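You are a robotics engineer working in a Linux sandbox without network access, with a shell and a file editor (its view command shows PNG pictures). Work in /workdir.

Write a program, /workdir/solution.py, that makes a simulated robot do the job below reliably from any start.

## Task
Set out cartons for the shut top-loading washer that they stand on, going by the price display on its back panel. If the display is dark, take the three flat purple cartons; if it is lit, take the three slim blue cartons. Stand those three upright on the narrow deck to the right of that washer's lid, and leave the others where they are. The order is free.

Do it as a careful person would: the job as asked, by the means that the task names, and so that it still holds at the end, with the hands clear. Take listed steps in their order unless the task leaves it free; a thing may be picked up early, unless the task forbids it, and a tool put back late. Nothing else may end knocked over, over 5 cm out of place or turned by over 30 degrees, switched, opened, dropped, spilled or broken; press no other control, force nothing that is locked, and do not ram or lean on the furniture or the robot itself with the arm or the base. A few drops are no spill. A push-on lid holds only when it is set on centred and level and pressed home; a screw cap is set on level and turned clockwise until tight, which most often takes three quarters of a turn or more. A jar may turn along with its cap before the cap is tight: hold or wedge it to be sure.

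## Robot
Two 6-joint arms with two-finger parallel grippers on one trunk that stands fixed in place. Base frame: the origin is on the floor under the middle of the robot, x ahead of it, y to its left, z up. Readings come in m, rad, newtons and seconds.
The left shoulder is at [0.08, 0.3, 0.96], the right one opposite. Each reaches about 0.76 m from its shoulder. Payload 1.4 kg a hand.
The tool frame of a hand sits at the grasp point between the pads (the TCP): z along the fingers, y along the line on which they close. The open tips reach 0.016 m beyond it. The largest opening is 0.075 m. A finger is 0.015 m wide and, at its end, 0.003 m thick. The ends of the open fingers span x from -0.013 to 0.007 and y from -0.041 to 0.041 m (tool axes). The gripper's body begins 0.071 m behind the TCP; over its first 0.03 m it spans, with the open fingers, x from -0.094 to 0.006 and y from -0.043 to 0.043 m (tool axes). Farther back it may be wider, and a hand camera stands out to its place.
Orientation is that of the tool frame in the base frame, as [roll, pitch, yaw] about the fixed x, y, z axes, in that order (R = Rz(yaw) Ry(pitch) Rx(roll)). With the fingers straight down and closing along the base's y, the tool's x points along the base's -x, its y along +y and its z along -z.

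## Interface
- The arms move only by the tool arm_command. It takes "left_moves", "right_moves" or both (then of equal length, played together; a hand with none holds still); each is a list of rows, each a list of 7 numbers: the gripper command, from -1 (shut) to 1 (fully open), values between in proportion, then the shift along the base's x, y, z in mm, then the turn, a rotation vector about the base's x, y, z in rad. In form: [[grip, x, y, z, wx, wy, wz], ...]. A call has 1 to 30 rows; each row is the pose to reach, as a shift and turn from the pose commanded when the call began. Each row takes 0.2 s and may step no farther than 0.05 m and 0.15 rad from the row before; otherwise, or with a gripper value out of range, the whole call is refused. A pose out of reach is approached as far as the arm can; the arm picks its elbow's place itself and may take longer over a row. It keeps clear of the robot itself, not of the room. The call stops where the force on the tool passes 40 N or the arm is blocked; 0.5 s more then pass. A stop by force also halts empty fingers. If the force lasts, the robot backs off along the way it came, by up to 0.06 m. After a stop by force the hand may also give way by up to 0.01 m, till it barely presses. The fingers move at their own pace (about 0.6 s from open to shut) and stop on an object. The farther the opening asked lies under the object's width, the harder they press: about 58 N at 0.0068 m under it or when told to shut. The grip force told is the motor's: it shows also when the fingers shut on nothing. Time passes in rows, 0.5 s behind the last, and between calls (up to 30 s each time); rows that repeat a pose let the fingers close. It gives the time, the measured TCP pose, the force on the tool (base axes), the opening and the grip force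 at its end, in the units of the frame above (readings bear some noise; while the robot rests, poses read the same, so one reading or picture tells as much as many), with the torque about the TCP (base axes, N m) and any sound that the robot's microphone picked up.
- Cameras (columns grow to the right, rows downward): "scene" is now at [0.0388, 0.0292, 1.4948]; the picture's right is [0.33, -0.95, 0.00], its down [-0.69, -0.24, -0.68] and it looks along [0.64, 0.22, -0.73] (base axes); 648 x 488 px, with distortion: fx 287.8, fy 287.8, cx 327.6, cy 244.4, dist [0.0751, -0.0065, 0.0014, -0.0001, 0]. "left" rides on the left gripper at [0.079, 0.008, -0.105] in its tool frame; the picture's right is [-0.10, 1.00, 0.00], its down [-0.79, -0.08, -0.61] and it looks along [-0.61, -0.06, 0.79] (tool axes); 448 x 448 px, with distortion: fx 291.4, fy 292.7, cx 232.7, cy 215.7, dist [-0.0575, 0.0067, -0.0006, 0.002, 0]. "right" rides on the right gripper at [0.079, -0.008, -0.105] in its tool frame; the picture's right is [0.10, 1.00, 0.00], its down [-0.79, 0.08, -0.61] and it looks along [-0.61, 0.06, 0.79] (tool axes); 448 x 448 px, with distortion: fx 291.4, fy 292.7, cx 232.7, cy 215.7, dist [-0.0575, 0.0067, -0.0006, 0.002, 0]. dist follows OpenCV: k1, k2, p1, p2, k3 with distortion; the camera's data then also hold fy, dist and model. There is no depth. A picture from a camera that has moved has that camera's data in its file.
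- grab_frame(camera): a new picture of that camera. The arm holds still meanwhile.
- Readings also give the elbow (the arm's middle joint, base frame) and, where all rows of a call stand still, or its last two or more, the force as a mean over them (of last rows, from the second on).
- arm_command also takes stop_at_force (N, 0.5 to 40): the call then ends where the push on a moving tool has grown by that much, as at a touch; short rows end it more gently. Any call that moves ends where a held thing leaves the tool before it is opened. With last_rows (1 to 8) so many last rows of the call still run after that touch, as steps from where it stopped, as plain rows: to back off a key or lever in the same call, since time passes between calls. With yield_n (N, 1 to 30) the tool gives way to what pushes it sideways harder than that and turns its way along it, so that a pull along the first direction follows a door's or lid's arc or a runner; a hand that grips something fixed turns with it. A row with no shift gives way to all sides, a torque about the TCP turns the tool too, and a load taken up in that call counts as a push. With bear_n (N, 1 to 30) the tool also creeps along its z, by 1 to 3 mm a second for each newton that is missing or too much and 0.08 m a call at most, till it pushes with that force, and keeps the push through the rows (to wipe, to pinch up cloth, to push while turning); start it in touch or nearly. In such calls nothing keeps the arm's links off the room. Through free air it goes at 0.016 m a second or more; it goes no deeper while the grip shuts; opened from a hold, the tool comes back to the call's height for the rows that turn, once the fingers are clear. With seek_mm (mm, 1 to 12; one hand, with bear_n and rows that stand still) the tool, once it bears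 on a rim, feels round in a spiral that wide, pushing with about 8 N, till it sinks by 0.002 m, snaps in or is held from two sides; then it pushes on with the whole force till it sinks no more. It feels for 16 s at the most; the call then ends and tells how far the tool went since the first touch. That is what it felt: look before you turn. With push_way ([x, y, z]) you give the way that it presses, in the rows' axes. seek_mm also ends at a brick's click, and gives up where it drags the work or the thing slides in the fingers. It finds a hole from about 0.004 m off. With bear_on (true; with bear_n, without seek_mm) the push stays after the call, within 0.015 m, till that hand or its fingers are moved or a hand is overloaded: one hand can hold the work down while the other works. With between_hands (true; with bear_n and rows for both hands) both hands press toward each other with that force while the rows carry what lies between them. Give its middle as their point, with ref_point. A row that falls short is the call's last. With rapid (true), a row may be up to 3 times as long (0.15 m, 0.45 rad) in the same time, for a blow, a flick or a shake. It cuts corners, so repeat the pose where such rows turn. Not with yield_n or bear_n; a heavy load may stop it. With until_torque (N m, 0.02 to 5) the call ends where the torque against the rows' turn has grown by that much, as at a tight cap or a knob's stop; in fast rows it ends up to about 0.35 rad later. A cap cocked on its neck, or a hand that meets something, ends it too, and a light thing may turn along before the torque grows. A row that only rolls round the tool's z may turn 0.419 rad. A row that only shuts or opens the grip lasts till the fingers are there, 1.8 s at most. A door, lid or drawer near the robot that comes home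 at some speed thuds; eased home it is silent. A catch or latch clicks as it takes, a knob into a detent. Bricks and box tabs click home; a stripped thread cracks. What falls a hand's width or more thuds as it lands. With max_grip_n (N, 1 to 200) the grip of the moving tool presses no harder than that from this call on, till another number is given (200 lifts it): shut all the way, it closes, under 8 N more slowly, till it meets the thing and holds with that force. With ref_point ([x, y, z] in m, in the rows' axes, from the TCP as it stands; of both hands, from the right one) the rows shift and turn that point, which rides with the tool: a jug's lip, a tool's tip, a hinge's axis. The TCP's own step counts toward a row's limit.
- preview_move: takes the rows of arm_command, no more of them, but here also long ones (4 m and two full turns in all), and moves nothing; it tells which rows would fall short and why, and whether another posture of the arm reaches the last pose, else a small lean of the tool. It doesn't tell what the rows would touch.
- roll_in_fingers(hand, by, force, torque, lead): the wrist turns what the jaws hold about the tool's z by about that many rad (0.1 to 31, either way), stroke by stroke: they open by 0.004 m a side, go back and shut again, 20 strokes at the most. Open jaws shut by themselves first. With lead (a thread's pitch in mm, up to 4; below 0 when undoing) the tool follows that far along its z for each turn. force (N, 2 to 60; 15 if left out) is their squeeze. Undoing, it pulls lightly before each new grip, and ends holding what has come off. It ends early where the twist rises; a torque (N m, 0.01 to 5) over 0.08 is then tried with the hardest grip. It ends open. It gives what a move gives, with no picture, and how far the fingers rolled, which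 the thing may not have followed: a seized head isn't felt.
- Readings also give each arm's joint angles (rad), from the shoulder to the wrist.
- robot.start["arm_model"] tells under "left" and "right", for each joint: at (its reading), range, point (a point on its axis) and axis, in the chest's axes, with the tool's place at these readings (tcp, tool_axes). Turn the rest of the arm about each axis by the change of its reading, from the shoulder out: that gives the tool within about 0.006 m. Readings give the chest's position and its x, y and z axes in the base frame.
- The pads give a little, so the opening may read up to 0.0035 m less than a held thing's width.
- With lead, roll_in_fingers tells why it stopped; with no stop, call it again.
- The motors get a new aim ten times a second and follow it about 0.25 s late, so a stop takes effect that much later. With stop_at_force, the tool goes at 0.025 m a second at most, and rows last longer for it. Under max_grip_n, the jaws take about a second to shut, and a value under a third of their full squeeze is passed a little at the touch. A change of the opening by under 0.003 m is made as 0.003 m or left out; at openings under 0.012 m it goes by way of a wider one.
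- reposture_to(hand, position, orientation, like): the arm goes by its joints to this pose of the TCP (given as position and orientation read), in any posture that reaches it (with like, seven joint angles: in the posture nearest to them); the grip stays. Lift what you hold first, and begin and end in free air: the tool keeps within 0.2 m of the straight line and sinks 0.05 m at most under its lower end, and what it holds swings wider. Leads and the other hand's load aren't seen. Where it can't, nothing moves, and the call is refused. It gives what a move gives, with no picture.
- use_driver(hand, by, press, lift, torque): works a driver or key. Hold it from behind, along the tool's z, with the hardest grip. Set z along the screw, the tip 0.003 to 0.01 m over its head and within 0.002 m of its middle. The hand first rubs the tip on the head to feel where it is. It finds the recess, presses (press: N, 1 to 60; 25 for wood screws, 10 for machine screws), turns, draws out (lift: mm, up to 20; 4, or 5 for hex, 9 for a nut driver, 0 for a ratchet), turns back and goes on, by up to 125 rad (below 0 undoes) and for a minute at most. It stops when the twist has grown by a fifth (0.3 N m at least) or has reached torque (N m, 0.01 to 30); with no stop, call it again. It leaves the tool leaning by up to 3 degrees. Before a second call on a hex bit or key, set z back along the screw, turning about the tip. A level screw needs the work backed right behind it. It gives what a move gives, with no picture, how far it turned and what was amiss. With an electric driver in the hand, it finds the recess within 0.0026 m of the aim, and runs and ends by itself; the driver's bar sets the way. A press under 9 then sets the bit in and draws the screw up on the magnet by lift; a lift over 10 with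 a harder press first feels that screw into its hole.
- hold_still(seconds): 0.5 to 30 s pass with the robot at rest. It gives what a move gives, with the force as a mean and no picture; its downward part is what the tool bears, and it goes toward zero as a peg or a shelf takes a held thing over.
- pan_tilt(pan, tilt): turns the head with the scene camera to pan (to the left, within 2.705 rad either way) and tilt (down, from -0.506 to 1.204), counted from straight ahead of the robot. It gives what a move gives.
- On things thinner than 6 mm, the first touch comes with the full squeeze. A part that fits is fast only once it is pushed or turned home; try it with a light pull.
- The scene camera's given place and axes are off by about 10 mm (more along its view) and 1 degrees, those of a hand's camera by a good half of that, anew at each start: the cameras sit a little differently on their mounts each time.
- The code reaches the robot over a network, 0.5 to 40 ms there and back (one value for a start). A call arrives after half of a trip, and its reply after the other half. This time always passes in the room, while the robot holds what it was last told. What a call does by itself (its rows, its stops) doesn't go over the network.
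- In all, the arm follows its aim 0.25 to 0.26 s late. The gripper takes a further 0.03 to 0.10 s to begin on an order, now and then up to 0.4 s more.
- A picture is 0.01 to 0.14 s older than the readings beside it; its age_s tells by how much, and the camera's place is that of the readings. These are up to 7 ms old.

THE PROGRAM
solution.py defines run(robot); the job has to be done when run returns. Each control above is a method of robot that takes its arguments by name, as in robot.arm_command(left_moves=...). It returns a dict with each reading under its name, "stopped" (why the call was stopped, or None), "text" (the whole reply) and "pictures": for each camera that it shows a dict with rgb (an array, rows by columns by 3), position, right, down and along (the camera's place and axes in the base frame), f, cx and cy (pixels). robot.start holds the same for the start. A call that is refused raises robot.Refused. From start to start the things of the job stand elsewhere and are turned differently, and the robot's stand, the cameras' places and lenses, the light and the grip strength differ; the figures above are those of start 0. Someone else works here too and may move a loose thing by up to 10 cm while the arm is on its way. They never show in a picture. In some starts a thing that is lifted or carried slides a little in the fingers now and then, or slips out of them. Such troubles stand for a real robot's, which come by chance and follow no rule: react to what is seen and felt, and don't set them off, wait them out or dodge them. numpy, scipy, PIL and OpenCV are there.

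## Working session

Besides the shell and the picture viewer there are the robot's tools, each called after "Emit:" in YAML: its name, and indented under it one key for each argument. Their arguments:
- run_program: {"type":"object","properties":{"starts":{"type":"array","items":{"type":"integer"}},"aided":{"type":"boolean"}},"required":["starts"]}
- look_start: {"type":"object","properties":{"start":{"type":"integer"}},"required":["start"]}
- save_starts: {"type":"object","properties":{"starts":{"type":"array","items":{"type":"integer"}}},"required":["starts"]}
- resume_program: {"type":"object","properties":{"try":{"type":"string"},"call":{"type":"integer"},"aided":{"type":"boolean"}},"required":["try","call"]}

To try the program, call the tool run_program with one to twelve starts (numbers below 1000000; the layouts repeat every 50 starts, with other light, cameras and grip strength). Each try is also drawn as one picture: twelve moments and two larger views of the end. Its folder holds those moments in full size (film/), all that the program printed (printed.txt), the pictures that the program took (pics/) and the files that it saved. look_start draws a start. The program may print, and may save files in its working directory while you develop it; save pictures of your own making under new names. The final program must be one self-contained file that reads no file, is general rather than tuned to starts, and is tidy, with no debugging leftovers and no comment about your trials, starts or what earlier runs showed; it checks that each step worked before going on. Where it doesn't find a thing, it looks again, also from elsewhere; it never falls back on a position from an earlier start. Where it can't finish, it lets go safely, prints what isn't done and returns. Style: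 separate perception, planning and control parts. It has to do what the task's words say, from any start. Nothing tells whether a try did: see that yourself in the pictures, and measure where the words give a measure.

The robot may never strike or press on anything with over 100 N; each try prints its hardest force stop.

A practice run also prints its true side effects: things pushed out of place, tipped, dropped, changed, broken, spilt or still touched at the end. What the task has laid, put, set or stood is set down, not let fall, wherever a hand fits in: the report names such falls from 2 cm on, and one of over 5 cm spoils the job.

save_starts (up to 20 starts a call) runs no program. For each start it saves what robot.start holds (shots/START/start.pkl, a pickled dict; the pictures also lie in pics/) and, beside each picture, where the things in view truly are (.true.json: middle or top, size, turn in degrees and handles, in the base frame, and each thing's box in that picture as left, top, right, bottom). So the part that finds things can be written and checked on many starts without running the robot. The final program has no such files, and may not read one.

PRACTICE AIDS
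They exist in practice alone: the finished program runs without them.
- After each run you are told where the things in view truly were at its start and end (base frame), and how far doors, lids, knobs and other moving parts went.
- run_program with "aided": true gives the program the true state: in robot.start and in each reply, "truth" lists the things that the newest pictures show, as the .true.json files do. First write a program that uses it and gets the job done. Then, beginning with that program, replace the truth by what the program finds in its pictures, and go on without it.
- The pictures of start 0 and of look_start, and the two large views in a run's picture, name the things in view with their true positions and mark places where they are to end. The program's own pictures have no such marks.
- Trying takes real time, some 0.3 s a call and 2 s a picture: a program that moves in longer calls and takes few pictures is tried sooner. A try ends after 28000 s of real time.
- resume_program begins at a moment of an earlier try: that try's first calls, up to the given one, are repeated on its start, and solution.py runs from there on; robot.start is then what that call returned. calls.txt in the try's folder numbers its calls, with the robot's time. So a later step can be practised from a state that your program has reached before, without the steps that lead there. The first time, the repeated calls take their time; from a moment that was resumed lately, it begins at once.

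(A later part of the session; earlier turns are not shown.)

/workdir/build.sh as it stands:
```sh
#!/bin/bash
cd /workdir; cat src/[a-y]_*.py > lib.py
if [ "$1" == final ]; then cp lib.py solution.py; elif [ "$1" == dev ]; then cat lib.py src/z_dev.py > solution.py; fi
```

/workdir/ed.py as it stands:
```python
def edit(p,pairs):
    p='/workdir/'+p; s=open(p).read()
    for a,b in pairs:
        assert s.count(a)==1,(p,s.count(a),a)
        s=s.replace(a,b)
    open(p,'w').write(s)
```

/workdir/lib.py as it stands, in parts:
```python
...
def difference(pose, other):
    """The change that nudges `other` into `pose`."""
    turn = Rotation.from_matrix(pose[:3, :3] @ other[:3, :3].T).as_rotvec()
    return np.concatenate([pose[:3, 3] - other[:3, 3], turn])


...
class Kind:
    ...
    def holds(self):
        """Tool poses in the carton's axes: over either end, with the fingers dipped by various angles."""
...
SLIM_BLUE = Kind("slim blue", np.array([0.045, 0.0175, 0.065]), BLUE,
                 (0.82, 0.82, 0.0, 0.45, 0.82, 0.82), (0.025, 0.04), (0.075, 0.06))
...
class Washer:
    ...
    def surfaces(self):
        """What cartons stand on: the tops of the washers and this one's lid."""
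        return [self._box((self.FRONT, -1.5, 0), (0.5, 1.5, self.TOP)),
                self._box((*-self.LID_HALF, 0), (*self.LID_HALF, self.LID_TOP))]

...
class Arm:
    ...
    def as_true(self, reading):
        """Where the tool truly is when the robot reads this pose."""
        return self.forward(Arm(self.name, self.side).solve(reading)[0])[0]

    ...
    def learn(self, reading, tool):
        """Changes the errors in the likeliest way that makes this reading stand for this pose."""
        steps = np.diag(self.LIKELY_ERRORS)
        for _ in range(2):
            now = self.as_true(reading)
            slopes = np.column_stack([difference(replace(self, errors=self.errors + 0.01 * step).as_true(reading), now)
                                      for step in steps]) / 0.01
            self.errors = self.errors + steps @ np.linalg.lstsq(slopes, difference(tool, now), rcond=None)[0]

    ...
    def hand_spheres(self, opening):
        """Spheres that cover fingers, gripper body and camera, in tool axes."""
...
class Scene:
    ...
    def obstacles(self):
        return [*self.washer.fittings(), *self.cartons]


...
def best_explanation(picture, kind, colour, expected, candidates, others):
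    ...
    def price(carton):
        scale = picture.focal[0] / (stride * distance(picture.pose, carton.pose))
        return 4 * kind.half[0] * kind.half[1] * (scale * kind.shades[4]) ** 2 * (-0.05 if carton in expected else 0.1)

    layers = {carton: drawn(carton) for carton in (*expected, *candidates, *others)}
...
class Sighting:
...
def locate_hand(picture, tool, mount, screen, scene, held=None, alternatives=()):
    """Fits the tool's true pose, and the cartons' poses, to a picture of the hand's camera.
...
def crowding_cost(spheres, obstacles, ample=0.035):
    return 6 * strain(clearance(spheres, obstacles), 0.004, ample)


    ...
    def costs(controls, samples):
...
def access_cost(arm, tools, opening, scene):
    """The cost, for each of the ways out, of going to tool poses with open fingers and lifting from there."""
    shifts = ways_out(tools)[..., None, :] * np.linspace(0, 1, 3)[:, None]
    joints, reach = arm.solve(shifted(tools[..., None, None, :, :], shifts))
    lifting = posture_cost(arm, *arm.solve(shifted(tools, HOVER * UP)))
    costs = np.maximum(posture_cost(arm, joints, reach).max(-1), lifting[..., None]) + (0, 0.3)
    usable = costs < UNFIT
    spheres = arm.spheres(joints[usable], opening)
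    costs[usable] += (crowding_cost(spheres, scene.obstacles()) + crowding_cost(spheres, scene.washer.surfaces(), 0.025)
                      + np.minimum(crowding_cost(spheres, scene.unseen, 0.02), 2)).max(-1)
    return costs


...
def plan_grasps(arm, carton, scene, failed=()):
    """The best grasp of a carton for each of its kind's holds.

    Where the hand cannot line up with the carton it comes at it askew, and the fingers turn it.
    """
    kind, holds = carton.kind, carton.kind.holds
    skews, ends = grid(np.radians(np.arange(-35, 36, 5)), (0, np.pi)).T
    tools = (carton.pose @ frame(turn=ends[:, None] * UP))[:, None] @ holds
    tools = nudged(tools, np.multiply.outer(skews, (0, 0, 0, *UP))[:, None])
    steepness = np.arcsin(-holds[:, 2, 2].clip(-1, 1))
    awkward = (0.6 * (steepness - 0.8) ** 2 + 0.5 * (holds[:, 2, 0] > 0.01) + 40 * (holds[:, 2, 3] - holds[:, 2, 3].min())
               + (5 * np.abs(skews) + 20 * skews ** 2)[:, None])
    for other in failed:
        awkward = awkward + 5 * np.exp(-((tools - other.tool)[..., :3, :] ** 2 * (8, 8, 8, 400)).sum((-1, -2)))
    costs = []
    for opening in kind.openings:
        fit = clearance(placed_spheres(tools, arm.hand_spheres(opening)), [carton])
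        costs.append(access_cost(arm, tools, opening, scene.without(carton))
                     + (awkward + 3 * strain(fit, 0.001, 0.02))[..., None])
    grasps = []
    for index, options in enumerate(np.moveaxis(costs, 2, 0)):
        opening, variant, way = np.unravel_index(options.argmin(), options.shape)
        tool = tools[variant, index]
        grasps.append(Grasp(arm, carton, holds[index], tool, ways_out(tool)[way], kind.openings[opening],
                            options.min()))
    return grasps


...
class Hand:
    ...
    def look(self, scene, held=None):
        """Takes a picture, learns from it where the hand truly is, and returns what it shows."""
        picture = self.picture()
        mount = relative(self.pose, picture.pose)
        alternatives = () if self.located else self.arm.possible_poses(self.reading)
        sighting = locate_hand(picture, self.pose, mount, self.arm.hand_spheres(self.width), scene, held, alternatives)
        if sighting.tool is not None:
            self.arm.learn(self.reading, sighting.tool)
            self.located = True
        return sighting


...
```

```bash
cd /workdir && ./build.sh final && awk 'length>118{print FILENAME": "FNR": "length}' src/[a-y]_*.py; python -m pyflakes solution.py 2>&1 | head; python - <<'E'
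import ast,re
src=open('/workdir/solution.py').read()
t=ast.parse(src)
names=set()
for n in ast.walk(t):
    if isinstance(n,(ast.FunctionDef,ast.ClassDef)): names.add(n.name)
    if isinstance(n,ast.Assign):
        for x in ast.walk(n.targets[0]):
            if isinstance(x,ast.Name): names.add(x.id)
            if isinstance(x,ast.Attribute): names.add(x.attr)
    if isinstance(n,(ast.Import,ast.ImportFrom)):
        for a in n.names: names.add(a.asname or a.name)
for n in sorted(names):
    if len(re.findall(r'\b'+re.escape(n)+r'\b',src))<2: print('unused',n)
E
grep -n -B3 -A4 '^# =====' solution.py | head -90; cat src/z_dev.py
```

```text
src/b_models.py: 238: 119
src/c_perception.py: 313: 119
src/d_planning.py: 124: 120
src/d_planning.py: 157: 122
src/e_control.py: 137: 119
python3.13: No module named pyflakes
unused run
16-from scipy.ndimage import gaussian_filter1d, map_coordinates, maximum_filter1d
17-from scipy.spatial.transform import Rotation
18-
19:# ======================================================================================
20-# Geometry
21:# ======================================================================================
22-
23-UP = np.array([0.0, 0.0, 1.0])
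24-CORNERS = np.array(list(itertools.product((-1.0, 1.0), repeat=3)))
25-
--
152-    return np.concatenate([centres, np.broadcast_to(spheres[:, 3:], centres[..., :1].shape)], -1)
153-
154-
155:# ======================================================================================
156-# Models: cartons, washer and robot
157:# ======================================================================================
158-
159-BLUE, PURPLE, GREEN, LIGHT = range(4)  # the channels that a picture is split into
160-
161-
--
492-        return [*self.washer.fittings(), *self.cartons]
493-
494-
495:# ======================================================================================
496-# Perception
497:# ======================================================================================
498-
499-EDGE_STEP = 0.12  # least change of a channel, over two pixels, that counts as an edge
500-
501-
--
952-        {carton: poses[index] for index, carton in enumerate(scene.cartons) if best.confirms(1 + index, 20, 0.45)},
953-        hold)
954-
955:# ======================================================================================
956-# Planning
957:# ======================================================================================
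958-
959-HOVER = 0.016     # height of a carried carton over the lid
960-STAND_OFF = 0.07  # of the hand from its grasp, before it goes in and after it has come out
961-UNFIT = 100.0     # costs from here on mean that something is out of reach or in the way
--
1271-    return None
1272-
1273-
1274:# ======================================================================================
1275-# Control
1276:# ======================================================================================
1277-
1278-ROW_TIME, ROWS_A_CALL = 0.2, 30
1279-BRISK, STEADY, SLOW = 0.2, 0.09, 0.05  # speeds of the hand
1280-GRIP_FORCE, TOUCH_FORCE = 15.0, 18.0
--
1414-        return sighting
1415-
1416-
1417:# ======================================================================================
1418-# The job
1419:# ======================================================================================
1420-
1421-MOST_MOVES, MOST_LEGS = 20, 12
1422-LEG = 0.14          # of a carry, between two looks at the carton in the fingers
1423-MOST_SLIDE = 0.012  # of a carton in the fingers, before it is set down and taken anew


# ---------------- dev
import pickle, time, traceback
LOG=[]; TRACE=[]; SEEN=set(); PLANS=[]; TRUE={}
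np.set_printoptions(suppress=True,linewidth=200,precision=1)
def say(*a): TRACE.append(' '.join(map(str,a)))
def hd(T): return round(np.degrees(np.arctan2(-T[0,1],T[1,1])))
def pl(T): return f"{(1000*(T[:3,3]-TRUE.get('shift',0))).round().astype(int).tolist()}{hd(T)}"
class Spy:
    def __init__(s,r): s._r=r; s.start=r.start; s.Refused=r.Refused; LOG.append(('start',{},r.start)); s.note(r.start)
    def note(s,rep):
        for t in rep.get('truth') or []:
            if t['name']=='washer five lid': TRUE['lid']=np.array([*t['centre'][:2],0])
        now=[(t['name'][:3],*(1000*np.array(t['centre'])).round().astype(int).tolist(),round(t['yaw']),t.get('tilt')) for t in rep.get('truth') or [] if 'box' in t['name']]
        new=[t for t in now if t not in SEEN]; SEEN.update(now)
        if new: say('   truth',len(LOG)-1,*new)
    def __getattr__(s,n):
        f=getattr(s._r,n)
        def g(**kw):
            rep=f(**kw); LOG.append((n,kw,rep))
            if rep.get('stopped'): say('   STOP',len(LOG)-1,rep['t'],rep['stopped'][:100])
            snd=[k for k in rep if 'sound' in k or 'hear' in k or 'micro' in k]
            if snd: say('   SOUND',len(LOG)-1,[rep[k] for k in snd])
            if n=='grab_frame': s.note(rep)
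            return rep
        return g
def wrap(owner,name,after):
    f=getattr(owner,name) if owner else globals()[name]
    def g(*a,**k):
        try: r=f(*a,**k)
        except Interrupted as e: say('  INT in',name,len(LOG)-1,e); raise
        after(r,*a); return r
    if owner: setattr(owner,name,g)
    else: globals()[name]=g
FITS=[]
wrap(None,'fit_edges',lambda r,*a:FITS.append(r))
def on_look(r,pic,tool,mount,screen,scene,held=None,alt=()):
    doubt=None; G=[tool]*3+list(alt); FF=FITS[-len(G):]; k=int(np.argmin([0 if r.tool is None else abs(nudged(g,f.values[:6])-r.tool).sum() for g,f in zip(G,FF)])); f=FF[k]; e=difference(nudged(G[k],f.values[:6]),tool); FITS.clear()
    say('  look',len(LOG)-1,'OK' if r.tool is not None else 'FAIL',k,(e[:3]*1000).round().astype(int),np.degrees(e[3:6]),' '.join(f'{m}/{v}' for m,v in zip(f.matched,f.visible)),
        ('held' if r.hold is not None else 'NOHOLD') if held else [ (difference(p,c.pose)[[0,1,5]]*(1000,1000,57.3)).round().astype(int).tolist() for c,p in r.cartons.items() if c.kind is SLIM_BLUE])
    LOOKS.append((len(LOG)-1,tool,mount,screen,scene.washer.pose,[(c.kind.name,c.pose,c.well_seen) for c in scene.cartons],doubt,held.pose if held else None))
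LOOKS=[]
wrap(None,'locate_hand',on_look)
def on_survey(r,j,pic):
    if 'lid' in TRUE: TRUE['shift']=j.washer.pose[:3,3]-TRUE['lid']
    say('survey',len(LOG)-1,[pl(c.pose) for c in j.scene.of_kind(j.kind)],len(j.scene.cartons),'margins',[round(1000*float(j.washer.deck_margin(c.kind,c.pose))) for c in j.scene.of_kind(j.kind) if c not in j.waiting()])
wrap(Job,'update_scene',on_survey)
def on_move(m,arms,scene,*a):
    import types; P=types.SimpleNamespace(arms=arms,scene=scene)
    PLANS.append(([(a.name,a.side,a.errors) for a in P.arms],P.scene.washer.pose,[(c.kind.name,c.pose) for c in P.scene.cartons],[(b.half,b.pose) for b in P.scene.unseen]))
    if m is None: return
    g=m.grasp; say('MOVE',g.arm.name,pl(g.carton.pose),'dip',round(np.degrees(np.arctan2(-g.hold[2,2],g.hold[0,2]))),'skew',(hd(g.tool)-hd(g.carton.pose)+90)%180-90,'open',g.opening,'up' if g.way_out[2]>.069 else '','cost',round(g.cost,1),'to','deck' if m.spots[0,2,3]<.98 else 'LID')
wrap(None,'next_move',on_move)
wrap(None,'cut_short',lambda *a:say('  CUT SHORT'))
wrap(None,'plan_delivery',lambda r,m,hold,place,*a:say('  plan',pl(r[0]),'cost',round(r[3],1)) if CARRYING else None)
CARRYING=[]
_c=Job.carry
def carry(*a):
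    CARRYING.append(1)
    try: return _c(*a)
    finally: CARRYING.clear()
Job.carry=carry
wrap(Hand,'set_fingers',lambda r,h,o:say('  fingers',len(LOG)-1,o,'->',h.width,pl(h.pose)))
def on_lower(r,h):
    say('  lowered',len(LOG)-1,pl(h.pose),'F',[LOG[k][2][h.arm.name+'_force'][2].round(1).item() if hasattr(LOG[k][2][h.arm.name+'_force'][2],'round') else LOG[k][2][h.arm.name+'_force'][2] for k in range(-5,0) if LOG[k][0]=='arm_command'])
    if 'lid' in TRUE: h.picture()
wrap(Hand,'lower_until_borne',on_lower)
def on_hold(r,j,h,*a):
    c=h.pose@np.linalg.inv(r); say('  est',len(LOG)-1,pl(c),'tilt',np.degrees(c[2,:2]).round(),'hold',(r[:3,3]*1000).round(),'w',h.width)
wrap(Job,'hold_of',on_hold)
wrap(Hand,'follow',lambda *a:None)
for n in('approach','take','carry','withdraw','check_undisturbed'): wrap(Job,n,lambda *a:None)
_run=run
def run(robot):
    try: _run(Spy(robot))
    except Exception: say(traceback.format_exc()); raise
    finally:
        pickle.dump((LOG,LOOKS),open('log.pkl','wb')); pickle.dump(PLANS,open('plans.pkl','wb')); open('trace.txt','w').write('\n'.join(TRACE)+'\n')
```

```bash
cd /workdir && export OMP_NUM_THREADS=1 && python - <<'E'
from ed import edit
edit('src/d_planning.py',[
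("""    costs[usable] += (crowding_cost(spheres, scene.obstacles()) + crowding_cost(spheres, scene.washer.surfaces(), 0.025)
""","""    costs[usable] += (crowding_cost(spheres, scene.obstacles())
                      + crowding_cost(spheres, scene.washer.surfaces(), 0.025)
"""),
("""    awkward = (0.6 * (steepness - 0.8) ** 2 + 0.5 * (holds[:, 2, 0] > 0.01) + 40 * (holds[:, 2, 3] - holds[:, 2, 3].min())
               + (5 * np.abs(skews) + 20 * skews ** 2)[:, None])
""","""    camera_on_top, shallowness = holds[:, 2, 0] > 0.01, holds[:, 2, 3] - holds[:, 2, 3].min()
    awkward = (0.6 * (steepness - 0.8) ** 2 + 0.5 * camera_on_top + 40 * shallowness
               + (5 * np.abs(skews) + 20 * skews ** 2)[:, None])
"""),
])
edit('src/b_models.py',[
("""            slopes = np.column_stack([difference(replace(self, errors=self.errors + 0.01 * step).as_true(reading), now)
                                      for step in steps]) / 0.01
""","""            varied = (replace(self, errors=self.errors + 0.01 * step) for step in steps)
            slopes = np.column_stack([difference(arm.as_true(reading), now) for arm in varied]) / 0.01
"""),
])
edit('src/c_perception.py',[
("""        return 4 * kind.half[0] * kind.half[1] * (scale * kind.shades[4]) ** 2 * (-0.05 if carton in expected else 0.1)
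""","""        worth_of_top = 4 * kind.half[0] * kind.half[1] * (scale * kind.shades[4]) ** 2
        return worth_of_top * (-0.05 if carton in expected else 0.1)
"""),
])
edit('src/e_control.py',[
("""        sighting = locate_hand(picture, self.pose, mount, self.arm.hand_spheres(self.width), scene, held, alternatives)
""","""        screen = self.arm.hand_spheres(self.width)
        sighting = locate_hand(picture, self.pose, mount, screen, scene, held, alternatives)
"""),
])
s=open('src/c_perception.py').read().rstrip('\n')+'\n\n\n'; open('src/c_perception.py','w').write(s)
E
./build.sh dev; python -c "import solution"; python - <<'E'
from lib import *
h=SLIM_BLUE.holds
for x in h: print(np.degrees(np.arctan2(-x[2,2],x[0,2])).round(), x[2,0].round(2), x[:3,3].round(3))
E
```

```text
10.0 -0.98 [-0.02  0.    0.04]
15.0 -0.97 [-0.02   0.     0.032]
20.0 -0.94 [-0.02   0.     0.025]
30.0 -0.87 [-0.02   0.     0.025]
40.0 -0.77 [-0.02   0.     0.025]
50.0 -0.64 [-0.02   0.     0.025]
60.0 -0.5 [-0.02   0.     0.025]
70.0 -0.34 [-0.02   0.     0.025]
80.0 -0.17 [-0.02   0.     0.025]
90.0 -0.0 [-0.02   0.     0.025]
90.0 -0.0 [0.02  0.    0.025]
100.0 0.17 [0.02  0.    0.025]
110.0 0.34 [0.02  0.    0.025]
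120.0 0.5 [0.02  0.    0.025]
130.0 0.64 [0.02  0.    0.025]
140.0 0.77 [0.02  0.    0.025]
150.0 0.87 [0.02  0.    0.025]
160.0 0.94 [0.02  0.    0.025]
```

Emit:
run_program:
  starts: [17,34,35,37,38,41,44,45,46,48,21,36]
  aided: true

```text
start 17: the program ran to its end; ended at 257 s after 150 calls; force stops 0; side effects: none; picture: runs/016_start17/film.png
truly, at the start (base frame, m): dye catcher box middle [0.442, 0.098, 0.984], turned -113.0 degrees; washer five deck top [0.555, -0.02, 0.908], turned -90.0 degrees; dye catcher box middle [0.53, 0.172, 0.984], turned 59.0 degrees; dye catcher box middle [0.524, 0.394, 0.984], turned -179.0 degrees; washer five lid middle [0.558, 0.257, 0.915], turned to -0.0 degrees (shut 0.0, open 99.0); washer six lid middle [0.558, -0.401, 0.915], turned to -0.0 degrees (shut 0.0, open 99.0); dryer sheet box middle [0.63, 0.343, 0.932], turned -90.0 degrees; dryer sheet box middle [0.63, 0.233, 0.932], turned -90.0 degrees; dryer sheet box middle [0.63, 0.123, 0.932], turned -90.0 degrees
truly, at the end (base frame, m): dye catcher box middle [0.657, -0.018, 0.973], turned 180.0 degrees; dye catcher box middle [0.515, -0.029, 0.973], turned -1.0 degrees; dye catcher box middle [0.399, -0.02, 0.973], turned 90.0 degrees; washer six lid middle [0.558, -0.401, 0.915], turned to -0.0 degrees (shut 0.0, open 99.0); dryer sheet box middle [0.63, 0.343, 0.932], turned -90.0 degrees; washer five lid middle [0.558, 0.257, 0.915], turned to -0.0 degrees (shut 0.0, open 99.0)
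truly, parts that move: washer five lid turns from 0 (shut) to 99 (open) degrees: -0 at the start, -0 to -0 on the way, -0 at the end; washer six lid turns from 0 (shut) to 99 (open) degrees: -0 at the start, -0 to -0 on the way, -0 at the end; washer five start button slides from 0 (shut) to 2 (open) mm: -0 at the start, -0 to -0 on the way, -0 at the end; washer five heavy button slides from 0 (shut) to 2 (open) mm: -0 at the start, -0 to -0 on the way, -0 at the end; washer five cold button slides from 0 (shut) to 2 (open) mm: -0 at the start, -0 to -0 on the way, -0 at the end; washer five rinse button slides from 0 (shut) to 2 (open) mm: -0 at the start, -0 to -0 on the way, -0 at the end; washer five warm button slides from 0 (shut) to 2 (open) mm: -0 at the start, -0 to -0 on the way, -0 at the end; washer five gentle button slides from 0 (shut) to 2 (open) mm: -0 at the start, -0 to -0 on the way, -0 at the end
The display is lit: the slim blue cartons are wanted.
Setting the carton down on the way: it has slid in the fingers.
Done: the three cartons stand on the deck.

start 34: the program ran to its end; ended at 218 s after 124 calls; force stops 0; side effects: none; picture: runs/016_start34/film.png
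truly, at the start (base frame, m): dye catcher box middle [0.434, 0.04, 0.984], turned -101.0 degrees; washer five deck top [0.555, -0.12, 0.908], turned -90.0 degrees; dye catcher box middle [0.501, 0.103, 0.984], turned -95.0 degrees; dye catcher box middle [0.473, 0.233, 0.984], turned -6.0 degrees; washer five lid middle [0.558, 0.157, 0.915], turned to -0.0 degrees (shut 0.0, open 99.0); dryer sheet box middle [0.63, 0.327, 0.932], turned -90.0 degrees; washer six lid middle [0.558, -0.501, 0.915], turned to -0.0 degrees (shut 0.0, open 99.0); dryer sheet box middle [0.63, 0.217, 0.932], turned -90.0 degrees; dryer sheet box middle [0.63, 0.107, 0.932], turned -90.0 degrees
truly, at the end (base frame, m): dye catcher box middle [0.499, -0.123, 0.973], turned -121.0 degrees; dye catcher box middle [0.677, -0.119, 0.973], turned -149.0 degrees; dye catcher box middle [0.402, -0.123, 0.973], turned -90.0 degrees; washer six lid middle [0.558, -0.501, 0.915], turned to -0.0 degrees (shut 0.0, open 99.0)
truly, parts that move: washer five lid turns from 0 (shut) to 99 (open) degrees: -0 at the start, -0 to -0 on the way, -0 at the end; washer six lid turns from 0 (shut) to 99 (open) degrees: -0 at the start, -0 to -0 on the way, -0 at the end; washer five heavy button slides from 0 (shut) to 2 (open) mm: -0 at the start, -0 to -0 on the way, -0 at the end; washer five start button slides from 0 (shut) to 2 (open) mm: -0 at the start, -0 to -0 on the way, -0 at the end; washer five rinse button slides from 0 (shut) to 2 (open) mm: -0 at the start, -0 to -0 on the way, -0 at the end; washer five cold button slides from 0 (shut) to 2 (open) mm: -0 at the start, -0 to -0 on the way, -0 at the end; washer five warm button slides from 0 (shut) to 2 (open) mm: -0 at the start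, -0 to -0 on the way, -0 at the end; washer five gentle button slides from 0 (shut) to 2 (open) mm: -0 at the start, -0 to -0 on the way, -0 at the end
The display is lit: the slim blue cartons are wanted.
Setting the carton down on the way: it has slid in the fingers.
Done: the three cartons stand on the deck.

start 35: the program ran to its end; ended at 253 s after 137 calls; force stops 0; side effects: none; picture: runs/016_start35/film.png
truly, at the start (base frame, m): dye catcher box middle [0.691, 0.055, 0.984], turned 15.0 degrees; washer five deck top [0.655, -0.07, 0.908], turned -90.0 degrees; dye catcher box middle [0.557, 0.051, 0.984], turned 40.0 degrees; dye catcher box middle [0.531, 0.32, 0.984], turned -142.0 degrees; washer five lid middle [0.658, 0.207, 0.915], turned to -0.0 degrees (shut 0.0, open 99.0); washer six lid middle [0.658, -0.451, 0.915], turned to -0.0 degrees (shut 0.0, open 99.0)
truly, at the end (base frame, m): dye catcher box middle [0.595, -0.071, 0.973], turned -16.0 degrees; dye catcher box middle [0.738, -0.07, 0.973], turned 15.0 degrees; dye catcher box middle [0.497, -0.071, 0.973], turned 104.0 degrees; washer six lid middle [0.658, -0.451, 0.915], turned to -0.0 degrees (shut 0.0, open 99.0)
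truly, parts that move: washer five lid turns from 0 (shut) to 99 (open) degrees: -0 at the start, -0 to -0 on the way, -0 at the end; washer six lid turns from 0 (shut) to 99 (open) degrees: -0 at the start, -0 to -0 on the way, -0 at the end; washer five start button slides from 0 (shut) to 2 (open) mm: -0 at the start, -0 to -0 on the way, -0 at the end; washer five heavy button slides from 0 (shut) to 2 (open) mm: -0 at the start, -0 to -0 on the way, -0 at the end; washer five cold button slides from 0 (shut) to 2 (open) mm: -0 at the start, -0 to -0 on the way, -0 at the end; washer five rinse button slides from 0 (shut) to 2 (open) mm: -0 at the start, -0 to -0 on the way, -0 at the end; washer five warm button slides from 0 (shut) to 2 (open) mm: -0 at the start, -0 to -0 on the way, -0 at the end; washer five gentle button slides from 0 (shut) to 2 (open) mm: -0 at the start, -0 to -0 on the way, -0 at the end
The display is lit: the slim blue cartons are wanted.
Letting go and looking again: something on the washer has been moved.
Done: the three cartons stand on the deck.

start 37: the program ran to its end; ended at 252 s after 141 calls; force stops 0; side effects: none; picture: runs/016_start37/film.png
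truly, at the start (base frame, m): dye catcher box middle [0.568, 0.01, 0.984], turned -123.0 degrees; washer five deck top [0.555, -0.22, 0.908], turned -90.0 degrees; dye catcher box middle [0.47, 0.001, 0.984], turned -112.0 degrees; dye catcher box middle [0.574, 0.221, 0.984], turned 99.0 degrees; washer five lid middle [0.558, 0.057, 0.915], turned to -0.0 degrees (shut 0.0, open 99.0); washer six lid middle [0.558, -0.601, 0.915], turned to -0.0 degrees (shut 0.0, open 99.0); dryer sheet box middle [0.686, 0.18, 0.932], turned -90.0 degrees
truly, at the end (base frame, m): dye catcher box middle [0.538, -0.221, 0.973], turned -165.0 degrees; washer five deck top [0.555, -0.22, 0.908], turned -90.0 degrees; dye catcher box middle [0.677, -0.228, 0.973], turned -180.0 degrees; dye catcher box middle [0.416, -0.22, 0.973], turned 135.0 degrees; washer six lid middle [0.558, -0.601, 0.915], turned to -0.0 degrees (shut 0.0, open 99.0)
truly, parts that move: washer five lid turns from 0 (shut) to 99 (open) degrees: -0 at the start, -0 to -0 on the way, -0 at the end; washer six lid turns from 0 (shut) to 99 (open) degrees: -0 at the start, -0 to -0 on the way, -0 at the end; washer five rinse button slides from 0 (shut) to 2 (open) mm: -0 at the start, -0 to -0 on the way, -0 at the end; washer five gentle button slides from 0 (shut) to 2 (open) mm: -0 at the start, -0 to -0 on the way, -0 at the end; washer five heavy button slides from 0 (shut) to 2 (open) mm: -0 at the start, -0 to -0 on the way, -0 at the end; washer five warm button slides from 0 (shut) to 2 (open) mm: -0 at the start, -0 to -0 on the way, -0 at the end; washer five hot button slides from 0 (shut) to 2 (open) mm: -0 at the start, -0 to -0 on the way, -0 at the end; washer five cold button slides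 from 0 (shut) to 2 (open) mm: -0 at the start, -0 to -0 on the way, -0 at the end
The display is lit: the slim blue cartons are wanted.
Setting the carton down on the way: it has slid in the fingers.
Done: the three cartons stand on the deck.

start 38: the program ran to its end; ended at 225 s after 126 calls; force stops 0; side effects: none; picture: runs/016_start38/film.png
truly, at the start (base frame, m): dye catcher box middle [0.512, 0.057, 0.984], turned 73.0 degrees; washer five deck top [0.605, -0.07, 0.908], turned -90.0 degrees; dye catcher box middle [0.597, 0.064, 0.984], turned 96.0 degrees; dye catcher box middle [0.508, 0.229, 0.984], turned -117.0 degrees; washer five lid middle [0.608, 0.207, 0.915], turned to -0.0 degrees (shut 0.0, open 99.0); washer six lid middle [0.608, -0.451, 0.915], turned to -0.0 degrees (shut 0.0, open 99.0); dryer sheet box middle [0.68, 0.295, 0.932], turned -90.0 degrees; dryer sheet box middle [0.68, 0.185, 0.932], turned -90.0 degrees
truly, at the end (base frame, m): dye catcher box middle [0.568, -0.076, 0.973], turned 38.0 degrees; dye catcher box middle [0.466, -0.042, 0.973], turned 180.0 degrees; dye catcher box middle [0.705, -0.074, 0.973], turned -136.0 degrees; washer six lid middle [0.608, -0.451, 0.915], turned to -0.0 degrees (shut 0.0, open 99.0)
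truly, parts that move: washer five lid turns from 0 (shut) to 99 (open) degrees: -0 at the start, -0 to -0 on the way, -0 at the end; washer six lid turns from 0 (shut) to 99 (open) degrees: -0 at the start, -0 to -0 on the way, -0 at the end; washer five start button slides from 0 (shut) to 2 (open) mm: -0 at the start, -0 to -0 on the way, -0 at the end; washer five heavy button slides from 0 (shut) to 2 (open) mm: -0 at the start, -0 to -0 on the way, -0 at the end; washer five cold button slides from 0 (shut) to 2 (open) mm: -0 at the start, -0 to -0 on the way, -0 at the end; washer five rinse button slides from 0 (shut) to 2 (open) mm: -0 at the start, -0 to -0 on the way, -0 at the end; washer five warm button slides from 0 (shut) to 2 (open) mm: -0 at the start, -0 to -0 on the way, -0 at the end; washer five gentle button slides from 0 (shut) to 2 (open) mm: -0 at the start, -0 to -0 on the way, -0 at the end
The display is lit: the slim blue cartons are wanted.
Setting the carton down on the way: it has slid in the fingers.
Done: the three cartons stand on the deck.

start 41: the program ran to its end; ended at 372 s after 218 calls; force stops 0; side effects: none; picture: runs/016_start41/film.png
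truly, at the start (base frame, m): dye catcher box middle [0.468, 0.086, 0.984], turned -103.0 degrees; washer five deck top [0.605, -0.07, 0.908], turned -90.0 degrees; dye catcher box middle [0.578, 0.148, 0.984], turned 76.0 degrees; dye catcher box middle [0.519, 0.34, 0.984], turned -155.0 degrees; washer five lid middle [0.608, 0.207, 0.915], turned to -0.0 degrees (shut 0.0, open 99.0); washer six lid middle [0.608, -0.451, 0.915], turned to -0.0 degrees (shut 0.0, open 99.0); dryer sheet box middle [0.68, 0.344, 0.932], turned -90.0 degrees; dryer sheet box middle [0.68, 0.234, 0.932], turned -90.0 degrees; dryer sheet box middle [0.68, 0.124, 0.932], turned -90.0 degrees
truly, at the end (base frame, m): dye catcher box middle [0.568, -0.079, 0.973], turned -180.0 degrees; dye catcher box middle [0.705, -0.068, 0.973], turned 15.0 degrees; dye catcher box middle [0.452, -0.069, 0.973], turned 90.0 degrees; washer six lid middle [0.608, -0.451, 0.915], turned to -0.0 degrees (shut 0.0, open 99.0)
truly, parts that move: washer five lid turns from 0 (shut) to 99 (open) degrees: -0 at the start, -0 to -0 on the way, -0 at the end; washer six lid turns from 0 (shut) to 99 (open) degrees: -0 at the start, -0 to -0 on the way, -0 at the end; washer five rinse button slides from 0 (shut) to 2 (open) mm: -0 at the start, -0 to -0 on the way, -0 at the end; washer five gentle button slides from 0 (shut) to 2 (open) mm: -0 at the start, -0 to -0 on the way, -0 at the end; washer five warm button slides from 0 (shut) to 2 (open) mm: -0 at the start, -0 to -0 on the way, -0 at the end; washer five heavy button slides from 0 (shut) to 2 (open) mm: -0 at the start, -0 to -0 on the way, -0 at the end; washer five hot button slides from 0 (shut) to 2 (open) mm: -0 at the start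, -0 to -0 on the way, -0 at the end; washer five cold button slides from 0 (shut) to 2 (open) mm: -0 at the start, -0 to -0 on the way, -0 at the end
The display is lit: the slim blue cartons are wanted.
Setting the carton down on the way: it has slid in the fingers.
Setting the carton down on the way: it has slid in the fingers.
Setting the carton down on the way: it has slid in the fingers.
Done: the three cartons stand on the deck.

start 44: the program ran to its end; ended at 207 s after 118 calls; force stops 0; side effects: none; picture: runs/016_start44/film.png
truly, at the start (base frame, m): dye catcher box middle [0.44, 0.096, 0.984], turned 40.0 degrees; washer five deck top [0.555, -0.07, 0.908], turned -90.0 degrees; dye catcher box middle [0.545, 0.096, 0.984], turned 6.0 degrees; dye catcher box middle [0.48, 0.203, 0.984], turned 162.0 degrees; washer five lid middle [0.558, 0.207, 0.915], turned to -0.0 degrees (shut 0.0, open 99.0); washer six lid middle [0.558, -0.451, 0.915], turned to -0.0 degrees (shut 0.0, open 99.0); dryer sheet box middle [0.663, 0.33, 0.932], turned -90.0 degrees; dryer sheet box middle [0.663, 0.22, 0.932], turned -90.0 degrees; dryer sheet box middle [0.663, 0.11, 0.932], turned -90.0 degrees
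truly, at the end (base frame, m): dye catcher box middle [0.657, -0.082, 0.973], turned -1.0 degrees; dye catcher box middle [0.516, -0.079, 0.973], turned 0.0 degrees; dye catcher box middle [0.403, -0.071, 0.973], turned 90.0 degrees; washer six lid middle [0.558, -0.451, 0.915], turned to -0.0 degrees (shut 0.0, open 99.0)
truly, parts that move: washer five lid turns from 0 (shut) to 99 (open) degrees: -0 at the start, -0 to -0 on the way, -0 at the end; washer six lid turns from 0 (shut) to 99 (open) degrees: -0 at the start, -0 to -0 on the way, -0 at the end; washer five gentle button slides from 0 (shut) to 2 (open) mm: -0 at the start, -0 to -0 on the way, -0 at the end; washer five hot button slides from 0 (shut) to 2 (open) mm: -0 at the start, -0 to -0 on the way, -0 at the end; washer five rinse button slides from 0 (shut) to 2 (open) mm: -0 at the start, -0 to -0 on the way, -0 at the end; washer five heavy button slides from 0 (shut) to 2 (open) mm: -0 at the start, -0 to -0 on the way, -0 at the end; washer five warm button slides from 0 (shut) to 2 (open) mm: -0 at the start, -0 to -0 on the way, -0 at the end; washer five cold button slides from 0 (shut) to 2 (open) mm: -0 at the start, -0 to -0 on the way, -0 at the end
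The display is lit: the slim blue cartons are wanted.
Done: the three cartons stand on the deck.

start 45: the program ran to its end; ended at 220 s after 125 calls; force stops 0; side effects: none; picture: runs/016_start45/film.png
truly, at the start (base frame, m): dye catcher box middle [0.6, 0.014, 0.984], turned 1.0 degrees; washer five deck top [0.605, -0.12, 0.908], turned -90.0 degrees; dye catcher box middle [0.556, 0.174, 0.984], turned -84.0 degrees; dye catcher box middle [0.508, 0.264, 0.984], turned -163.0 degrees; washer five lid middle [0.608, 0.157, 0.915], turned to -0.0 degrees (shut 0.0, open 99.0); washer six lid middle [0.608, -0.501, 0.915], turned to -0.0 degrees (shut 0.0, open 99.0); dryer sheet box middle [0.68, 0.329, 0.932], turned -90.0 degrees; dryer sheet box middle [0.68, 0.219, 0.932], turned -90.0 degrees; dryer sheet box middle [0.68, 0.109, 0.932], turned -90.0 degrees
truly, at the end (base frame, m): dye catcher box middle [0.707, -0.12, 0.973], turned 16.0 degrees; dye catcher box middle [0.567, -0.126, 0.973], turned 180.0 degrees; dye catcher box middle [0.449, -0.121, 0.973], turned 89.0 degrees; washer six lid middle [0.608, -0.501, 0.915], turned to -0.0 degrees (shut 0.0, open 99.0)
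truly, parts that move: washer five lid turns from 0 (shut) to 99 (open) degrees: -0 at the start, -0 to -0 on the way, -0 at the end; washer six lid turns from 0 (shut) to 99 (open) degrees: -0 at the start, -0 to -0 on the way, -0 at the end; washer five heavy button slides from 0 (shut) to 2 (open) mm: -0 at the start, -0 to -0 on the way, -0 at the end; washer five start button slides from 0 (shut) to 2 (open) mm: -0 at the start, -0 to -0 on the way, -0 at the end; washer five rinse button slides from 0 (shut) to 2 (open) mm: -0 at the start, -0 to -0 on the way, -0 at the end; washer five cold button slides from 0 (shut) to 2 (open) mm: -0 at the start, -0 to -0 on the way, -0 at the end; washer five warm button slides from 0 (shut) to 2 (open) mm: -0 at the start, -0 to -0 on the way, -0 at the end; washer five gentle button slides from 0 (shut) to 2 (open) mm: -0 at the start, -0 to -0 on the way, -0 at the end
The display is lit: the slim blue cartons are wanted.
Done: the three cartons stand on the deck.

start 46: the program ran to its end; ended at 218 s after 126 calls; force stops 0; side effects: none; picture: runs/016_start46/film.png
truly, at the start (base frame, m): dye catcher box middle [0.428, 0.061, 0.984], turned 81.0 degrees; washer five deck top [0.555, -0.07, 0.908], turned -90.0 degrees; dye catcher box middle [0.515, 0.223, 0.984], turned 141.0 degrees; dye catcher box middle [0.506, 0.329, 0.984], turned 170.0 degrees; washer five lid middle [0.558, 0.207, 0.915], turned to -0.0 degrees (shut 0.0, open 99.0); dryer sheet box middle [0.63, 0.267, 0.932], turned -90.0 degrees; dryer sheet box middle [0.63, 0.377, 0.932], turned -90.0 degrees; washer six lid middle [0.558, -0.451, 0.915], turned to -0.0 degrees (shut 0.0, open 99.0); dryer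 sheet box middle [0.63, 0.157, 0.932], turned -90.0 degrees
truly, at the end (base frame, m): dye catcher box middle [0.659, -0.066, 0.973], turned 16.0 degrees; washer five deck top [0.555, -0.07, 0.908], turned -90.0 degrees; dye catcher box middle [0.403, -0.073, 0.973], turned 90.0 degrees; dye catcher box middle [0.516, -0.084, 0.973], turned -180.0 degrees; washer six lid middle [0.558, -0.451, 0.915], turned to -0.0 degrees (shut 0.0, open 99.0); dryer sheet box middle [0.63, 0.377, 0.932], turned -90.0 degrees
truly, parts that move: washer five lid turns from 0 (shut) to 99 (open) degrees: -0 at the start, -0 to -0 on the way, -0 at the end; washer six lid turns from 0 (shut) to 99 (open) degrees: -0 at the start, -0 to -0 on the way, -0 at the end; washer five start button slides from 0 (shut) to 2 (open) mm: -0 at the start, -0 to -0 on the way, -0 at the end; washer five heavy button slides from 0 (shut) to 2 (open) mm: -0 at the start, -0 to -0 on the way, -0 at the end; washer five cold button slides from 0 (shut) to 2 (open) mm: -0 at the start, -0 to -0 on the way, -0 at the end; washer five rinse button slides from 0 (shut) to 2 (open) mm: -0 at the start, -0 to -0 on the way, -0 at the end; washer five warm button slides from 0 (shut) to 2 (open) mm: -0 at the start, -0 to -0 on the way, -0 at the end; washer five gentle button slides from 0 (shut) to 2 (open) mm: -0 at the start, -0 to -0 on the way, -0 at the end
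The display is lit: the slim blue cartons are wanted.
Done: the three cartons stand on the deck.

start 48: the program ran to its end; ended at 218 s after 120 calls; force stops 0; side effects: none; picture: runs/016_start48/film.png
truly, at the start (base frame, m): dye catcher box middle [0.478, 0.022, 0.984], turned -123.0 degrees; washer five deck top [0.605, -0.12, 0.908], turned -90.0 degrees; dye catcher box middle [0.571, 0.113, 0.984], turned 167.0 degrees; dye catcher box middle [0.555, 0.334, 0.984], turned 172.0 degrees; washer five lid middle [0.608, 0.157, 0.915], turned to -0.0 degrees (shut 0.0, open 99.0); washer six lid middle [0.608, -0.501, 0.915], turned to -0.0 degrees (shut 0.0, open 99.0); dryer sheet box middle [0.72, 0.28, 0.932], turned -90.0 degrees; dryer sheet box middle [0.72, 0.17, 0.932], turned -90.0 degrees
truly, at the end (base frame, m): dye catcher box middle [0.707, -0.131, 0.973], turned 180.0 degrees; dye catcher box middle [0.566, -0.12, 0.973], turned 150.0 degrees; dye catcher box middle [0.449, -0.122, 0.973], turned 89.0 degrees; washer six lid middle [0.608, -0.501, 0.915], turned to -0.0 degrees (shut 0.0, open 99.0)
truly, parts that move: washer five lid turns from 0 (shut) to 99 (open) degrees: -0 at the start, -0 to -0 on the way, -0 at the end; washer six lid turns from 0 (shut) to 99 (open) degrees: -0 at the start, -0 to -0 on the way, -0 at the end; washer five gentle button slides from 0 (shut) to 2 (open) mm: -0 at the start, -0 to -0 on the way, -0 at the end; washer five rinse button slides from 0 (shut) to 2 (open) mm: -0 at the start, -0 to -0 on the way, -0 at the end; washer five hot button slides from 0 (shut) to 2 (open) mm: -0 at the start, -0 to -0 on the way, -0 at the end; washer five heavy button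 slides from 0 (shut) to 2 (open) mm: -0 at the start, -0 to -0 on the way, -0 at the end; washer five warm button slides from 0 (shut) to 2 (open) mm: -0 at the start, -0 to -0 on the way, -0 at the end; washer five cold button slides from 0 (shut) to 2 (open) mm: -0 at the start, -0 to -0 on the way, -0 at the end
The display is lit: the slim blue cartons are wanted.
Done: the three cartons stand on the deck.

start 21: the program ran to its end; ended at 271 s after 153 calls; force stops 0; side effects: none; picture: runs/016_start21/film.png
truly, at the start (base frame, m): dye catcher box middle [0.462, 0.149, 0.984], turned 53.0 degrees; washer five deck top [0.555, -0.07, 0.908], turned -90.0 degrees; dye catcher box middle [0.567, 0.164, 0.984], turned 93.0 degrees; dye catcher box middle [0.409, 0.314, 0.984], turned 126.0 degrees; washer five lid middle [0.558, 0.207, 0.915], turned to -0.0 degrees (shut 0.0, open 99.0); washer six lid middle [0.558, -0.451, 0.915], turned to -0.0 degrees (shut 0.0, open 99.0); dryer sheet box middle [0.67, 0.33, 0.932], turned -90.0 degrees; dryer sheet box middle [0.67, 0.22, 0.932], turned -90.0 degrees; dryer sheet box middle [0.67, 0.11, 0.932], turned -90.0 degrees
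truly, at the end (base frame, m): dye catcher box middle [0.643, -0.067, 0.973], turned 15.0 degrees; dye catcher box middle [0.519, -0.074, 0.973], turned -180.0 degrees; dye catcher box middle [0.405, -0.075, 0.973], turned 90.0 degrees; washer six lid middle [0.558, -0.451, 0.915], turned to -0.0 degrees (shut 0.0, open 99.0)
truly, parts that move: washer five lid turns from 0 (shut) to 99 (open) degrees: -0 at the start, -0 to -0 on the way, -0 at the end; washer six lid turns from 0 (shut) to 99 (open) degrees: -0 at the start, -0 to -0 on the way, -0 at the end; washer five rinse button slides from 0 (shut) to 2 (open) mm: -0 at the start, -0 to -0 on the way, -0 at the end; washer five gentle button slides from 0 (shut) to 2 (open) mm: -0 at the start, -0 to -0 on the way, -0 at the end; washer five heavy button slides from 0 (shut) to 2 (open) mm: -0 at the start, -0 to -0 on the way, -0 at the end; washer five warm button slides from 0 (shut) to 2 (open) mm: -0 at the start, -0 to -0 on the way, -0 at the end; washer five hot button slides from 0 (shut) to 2 (open) mm: -0 at the start, -0 to -0 on the way, -0 at the end; washer five cold button slides from 0 (shut) to 2 (open) mm: -0 at the start, -0 to -0 on the way, -0 at the end
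The display is lit: the slim blue cartons are wanted.
Setting the carton down on the way: it has slid in the fingers.
Setting the carton down on the way: it has slid in the fingers.
Done: the three cartons stand on the deck.

start 36: the program ran to its end; ended at 253 s after 145 calls; force stops 0; side effects: none; picture: runs/016_start36/film.png
truly, at the start (base frame, m): dye catcher box middle [0.556, 0.09, 0.984], turned 52.0 degrees; washer five deck top [0.655, -0.12, 0.908], turned -90.0 degrees; dye catcher box middle [0.704, 0.128, 0.984], turned -87.0 degrees; dye catcher box middle [0.58, 0.183, 0.984], turned -1.0 degrees; washer five lid middle [0.658, 0.157, 0.915], turned to -0.0 degrees (shut 0.0, open 99.0); washer six lid middle [0.658, -0.501, 0.915], turned to -0.0 degrees (shut 0.0, open 99.0)
truly, at the end (base frame, m): dye catcher box middle [0.758, -0.117, 0.973], turned 15.0 degrees; dye catcher box middle [0.498, -0.121, 0.973], turned -77.0 degrees; dye catcher box middle [0.617, -0.12, 0.973], turned -30.0 degrees; washer six lid middle [0.658, -0.501, 0.915], turned to -0.0 degrees (shut 0.0, open 99.0)
truly, parts that move: washer five lid turns from 0 (shut) to 99 (open) degrees: -0 at the start, -0 to -0 on the way, -0 at the end; washer six lid turns from 0 (shut) to 99 (open) degrees: -0 at the start, -0 to -0 on the way, -0 at the end; washer five rinse button slides from 0 (shut) to 2 (open) mm: -0 at the start, -0 to -0 on the way, -0 at the end; washer five heavy button slides from 0 (shut) to 2 (open) mm: -0 at the start, -0 to -0 on the way, -0 at the end; washer five gentle button slides from 0 (shut) to 2 (open) mm: -0 at the start, -0 to -0 on the way, -0 at the end; washer five warm button slides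 from 0 (shut) to 2 (open) mm: -0 at the start, -0 to -0 on the way, -0 at the end; washer five cold button slides from 0 (shut) to 2 (open) mm: -0 at the start, -0 to -0 on the way, -0 at the end; washer five hot button slides from 0 (shut) to 2 (open) mm: -0 at the start, -0 to -0 on the way, -0 at the end
The display is lit: the slim blue cartons are wanted.
Setting the carton down on the way: the way is blocked.
Done: the three cartons stand on the deck.
```

```bash
cd /workdir && cat tr.sh; sed -n 1,60p runs/016_start35/trace.txt | cut -c1-220
```

```text
#!/bin/bash
# short trace
grep -v "^  look .* OK\|^  plan" runs/$1/trace.txt | sed "s/('dry'[^)]*)//g; s/'dye', //g; s/'//g; s/, /,/g" | grep -v "^   truth [0-9]* *$" | cut -c1-${2:-170}
   truth 0 ('dye', 691, 55, 984, 15, 0) ('dye', 557, 51, 984, 40, 0) ('dye', 531, 320, 984, -142, 0)
survey 7 ['[559, 51, 984]42', '[692, 55, 984]14', '[533, 322, 984]38'] 6 margins []
   truth 9 ('dry', 805, 220, 932, -90, 0) ('dry', 805, 330, 932, -90, 0)
  look 9 OK 1 [-3 11  2] [ 0.1  0.  -0.1] 200/216 95/104 31/42 109/132 24/46 53/60 29/36 [[-2, -1, -3], [0, -1, 2], [-1, 0, 2]]
  look 12 OK 13 [-11  -3  12] [-1.4 -1.3  2.4] 143/174 87/102 61/110 55/105 3/25 9/19 34/52 [[3, -1, -1], [2, -6, -1], [-5, 2, 1]]
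survey 14 ['[559, 52, 984]43', '[692, 55, 984]14', '[533, 322, 984]38'] 6 margins []
MOVE right [559, 52, 984]43 dip 10 skew 0 open 0.075  cost 0.8 to deck
   truth 16 ('dry', 805, 110, 932, -90, 0)
  look 19 OK 2 [  6   3 -13] [ 0.1 -0.3 -0.6] 31/66 111/112 100/137 50/94 5/29 8/23 0/0 [[-2, -1, -2], [4, -3, 0], [-1, 3, -1]]
  look 22 OK 0 [3 5 1] [ 0.1 -0.   0.1] 20/35 101/103 97/161 21/56 11/26 0/7 0/0 [[-1, 1, -3], [4, -3, -4]]
  fingers 25 0 -> 0.0341 [543, 40, 1025]39
   truth 28 ('dye', 556, 51, 997, 40, 1)
  look 28 OK 0 [-1  0 -2] [-0.2  0.1 -0.1] 23/43 108/144 18/50 8/21 0/3 0/0 88/102 held
  est 28 [557, 53, 998]39 tilt [-1. -0.] hold [-20.  -0.  39.] w 0.0341
  plan [738, -70, 973]15 cost 6.3
   truth 31 ('dye', 620, -36, 998, 30, 1)
  look 31 OK 1 [0 2 2] [ 0.  -0.1  0.9] 76/85 41/48 0/0 0/0 13/18 16/39 92/101 held
  est 31 [623, -35, 999]30 tilt [-0.  0.] hold [-20.  -0.  39.] w 0.0341
  plan [738, -70, 973]15 cost 5.8
   truth 34 ('dye', 732, -68, 996, 15, 2)
  look 34 OK 0 [0 1 1] [0.1 0.3 0. ] 70/70 46/53 0/0 9/33 0/0 0/0 88/102 held
  est 34 [735, -69, 998]15 tilt [-0.  0.] hold [-18.  -0.  41.] w 0.0341
  plan [738, -70, 973]15 cost 5.5
  lowered 41 [722, -74, 1015]15 F [2.3, 0.5, 2.0, 2.2, 0.9]
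   truth 42 ('dye', 738, -70, 973, 15, 0)
  fingers 43 0.06 -> 0.0603 [722, -74, 1015]15
survey 46 ['[743, -70, 973]17', '[694, 55, 984]16', '[533, 322, 984]38'] 6 margins [30]
MOVE left [694, 55, 984]16 dip 10 skew 0 open 0.075  cost 1.5 to deck
  look 51 OK 1 [ 4  0 -6] [ 0.8 -0.1 -0.1] 69/69 46/46 97/98 0/0 2/20 2/36 3/16 [[1, -2, -3], [1, 1, -1]]
  look 54 OK 1 [ 0 -3  0] [-0.1  0.2 -0.2] 48/48 0/0 94/95 0/0 0/11 0/40 1/6 [[1, 1, -1]]
  INT in check_undisturbed 56 something on the washer has been moved
  INT in take 56 something on the washer has been moved
survey 59 ['[743, -70, 973]17', '[695, 55, 984]16', '[533, 322, 984]38'] 6 margins [30]
MOVE left [695, 55, 984]16 dip 20 skew -15 open 0.075  cost 4.5 to deck
  look 64 OK 0 [-2  1  1] [-0.2  0.4  0.5] 59/61 88/90 105/105 0/0 19/46 19/66 0/1 [[-1, -2, -1], [-1, 0, 1]]
  look 67 OK 1 [ 0 -5 -1] [-0.1 -0.1  0.1] 31/32 36/40 113/113 0/0 25/60 14/47 0/0 [[-4, -2, -2], [0, -4, -1]]
  fingers 71 0 -> 0.0343 [676, 47, 1010]0
   truth 73 ('dye', 692, 52, 996, 0, 1)
  look 73 OK 1 [-1  0 -1] [-0.  -0.   0.1] 38/39 32/35 0/0 27/66 13/47 0/0 87/109 held
  est 73 [695, 48, 996]0 tilt [1. 0.] hold [-22.   1.  25.] w 0.0343
  plan [598, -70, 973]-15 cost 4.8
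   truth 76 ('dye', 644, -1, 994, -7, 2)
  look 76 OK 1 [1 8 0] [ 0.3  0.4 -0.2] 82/90 97/104 0/0 18/94 0/0 0/0 82/109 held
  est 76 [647, -1, 995]-8 tilt [-2.  1.] hold [-23.   0.  24.] w 0.0343
  plan [598, -70, 973]-15 cost 4.1
   truth 80 ('dye', 595, -68, 997, -14, 1)
  look 80 OK 1 [-2 -3  2] [ 0.2  0.4 -0. ] 123/124 0/0 0/0 2/30 0/0 0/0 94/109 held
  est 80 [595, -72, 1001]-15 tilt [0. 1.] hold [-22.   1.  25.] w 0.0343
  plan [598, -70, 973]-15 cost 3.8
  lowered 86 [576, -65, 1000]-16 F [0.8, 1.1, 1.7, 2.4, -1.7]
   truth 87 ('dye', 596, -71, 973, -16, 1)
  fingers 88 0.06 -> 0.0603 [576, -66, 1000]-16
   truth 91 ('dye', 595, -71, 973, -16, 0)
survey 91 ['[598, -72, 973]-13', '[743, -70, 973]16', '[533, 322, 984]38'] 6 margins [31, 30]
MOVE left [533, 322, 984]38 dip 30 skew 0 open 0.075  cost 0.0 to deck
  look 96 OK 0 [-1 -1  1] [-0.4 -0.9  0.1] 85/95 0/0 0/0 105/106 0/0 20/64 40/62 [[-1, 0, -1]]
  look 98 OK 1 [-1 -2 -1] [-0.1  0.  -0.4] 45/54 0/0 0/0 109/112 0/0 14/44 37/74 [[-4, -1, 0]]
  fingers 100 0 -> 0.0341 [517, 307, 1010]37
   truth 103 ('dye', 535, 316, 1004, -143, 1)
  look 103 OK 0 [ 1  1 -1] [ 0.1  0.  -0.1] 44/51 0/0 0/0 0/0 13/42 40/74 97/112 held
```

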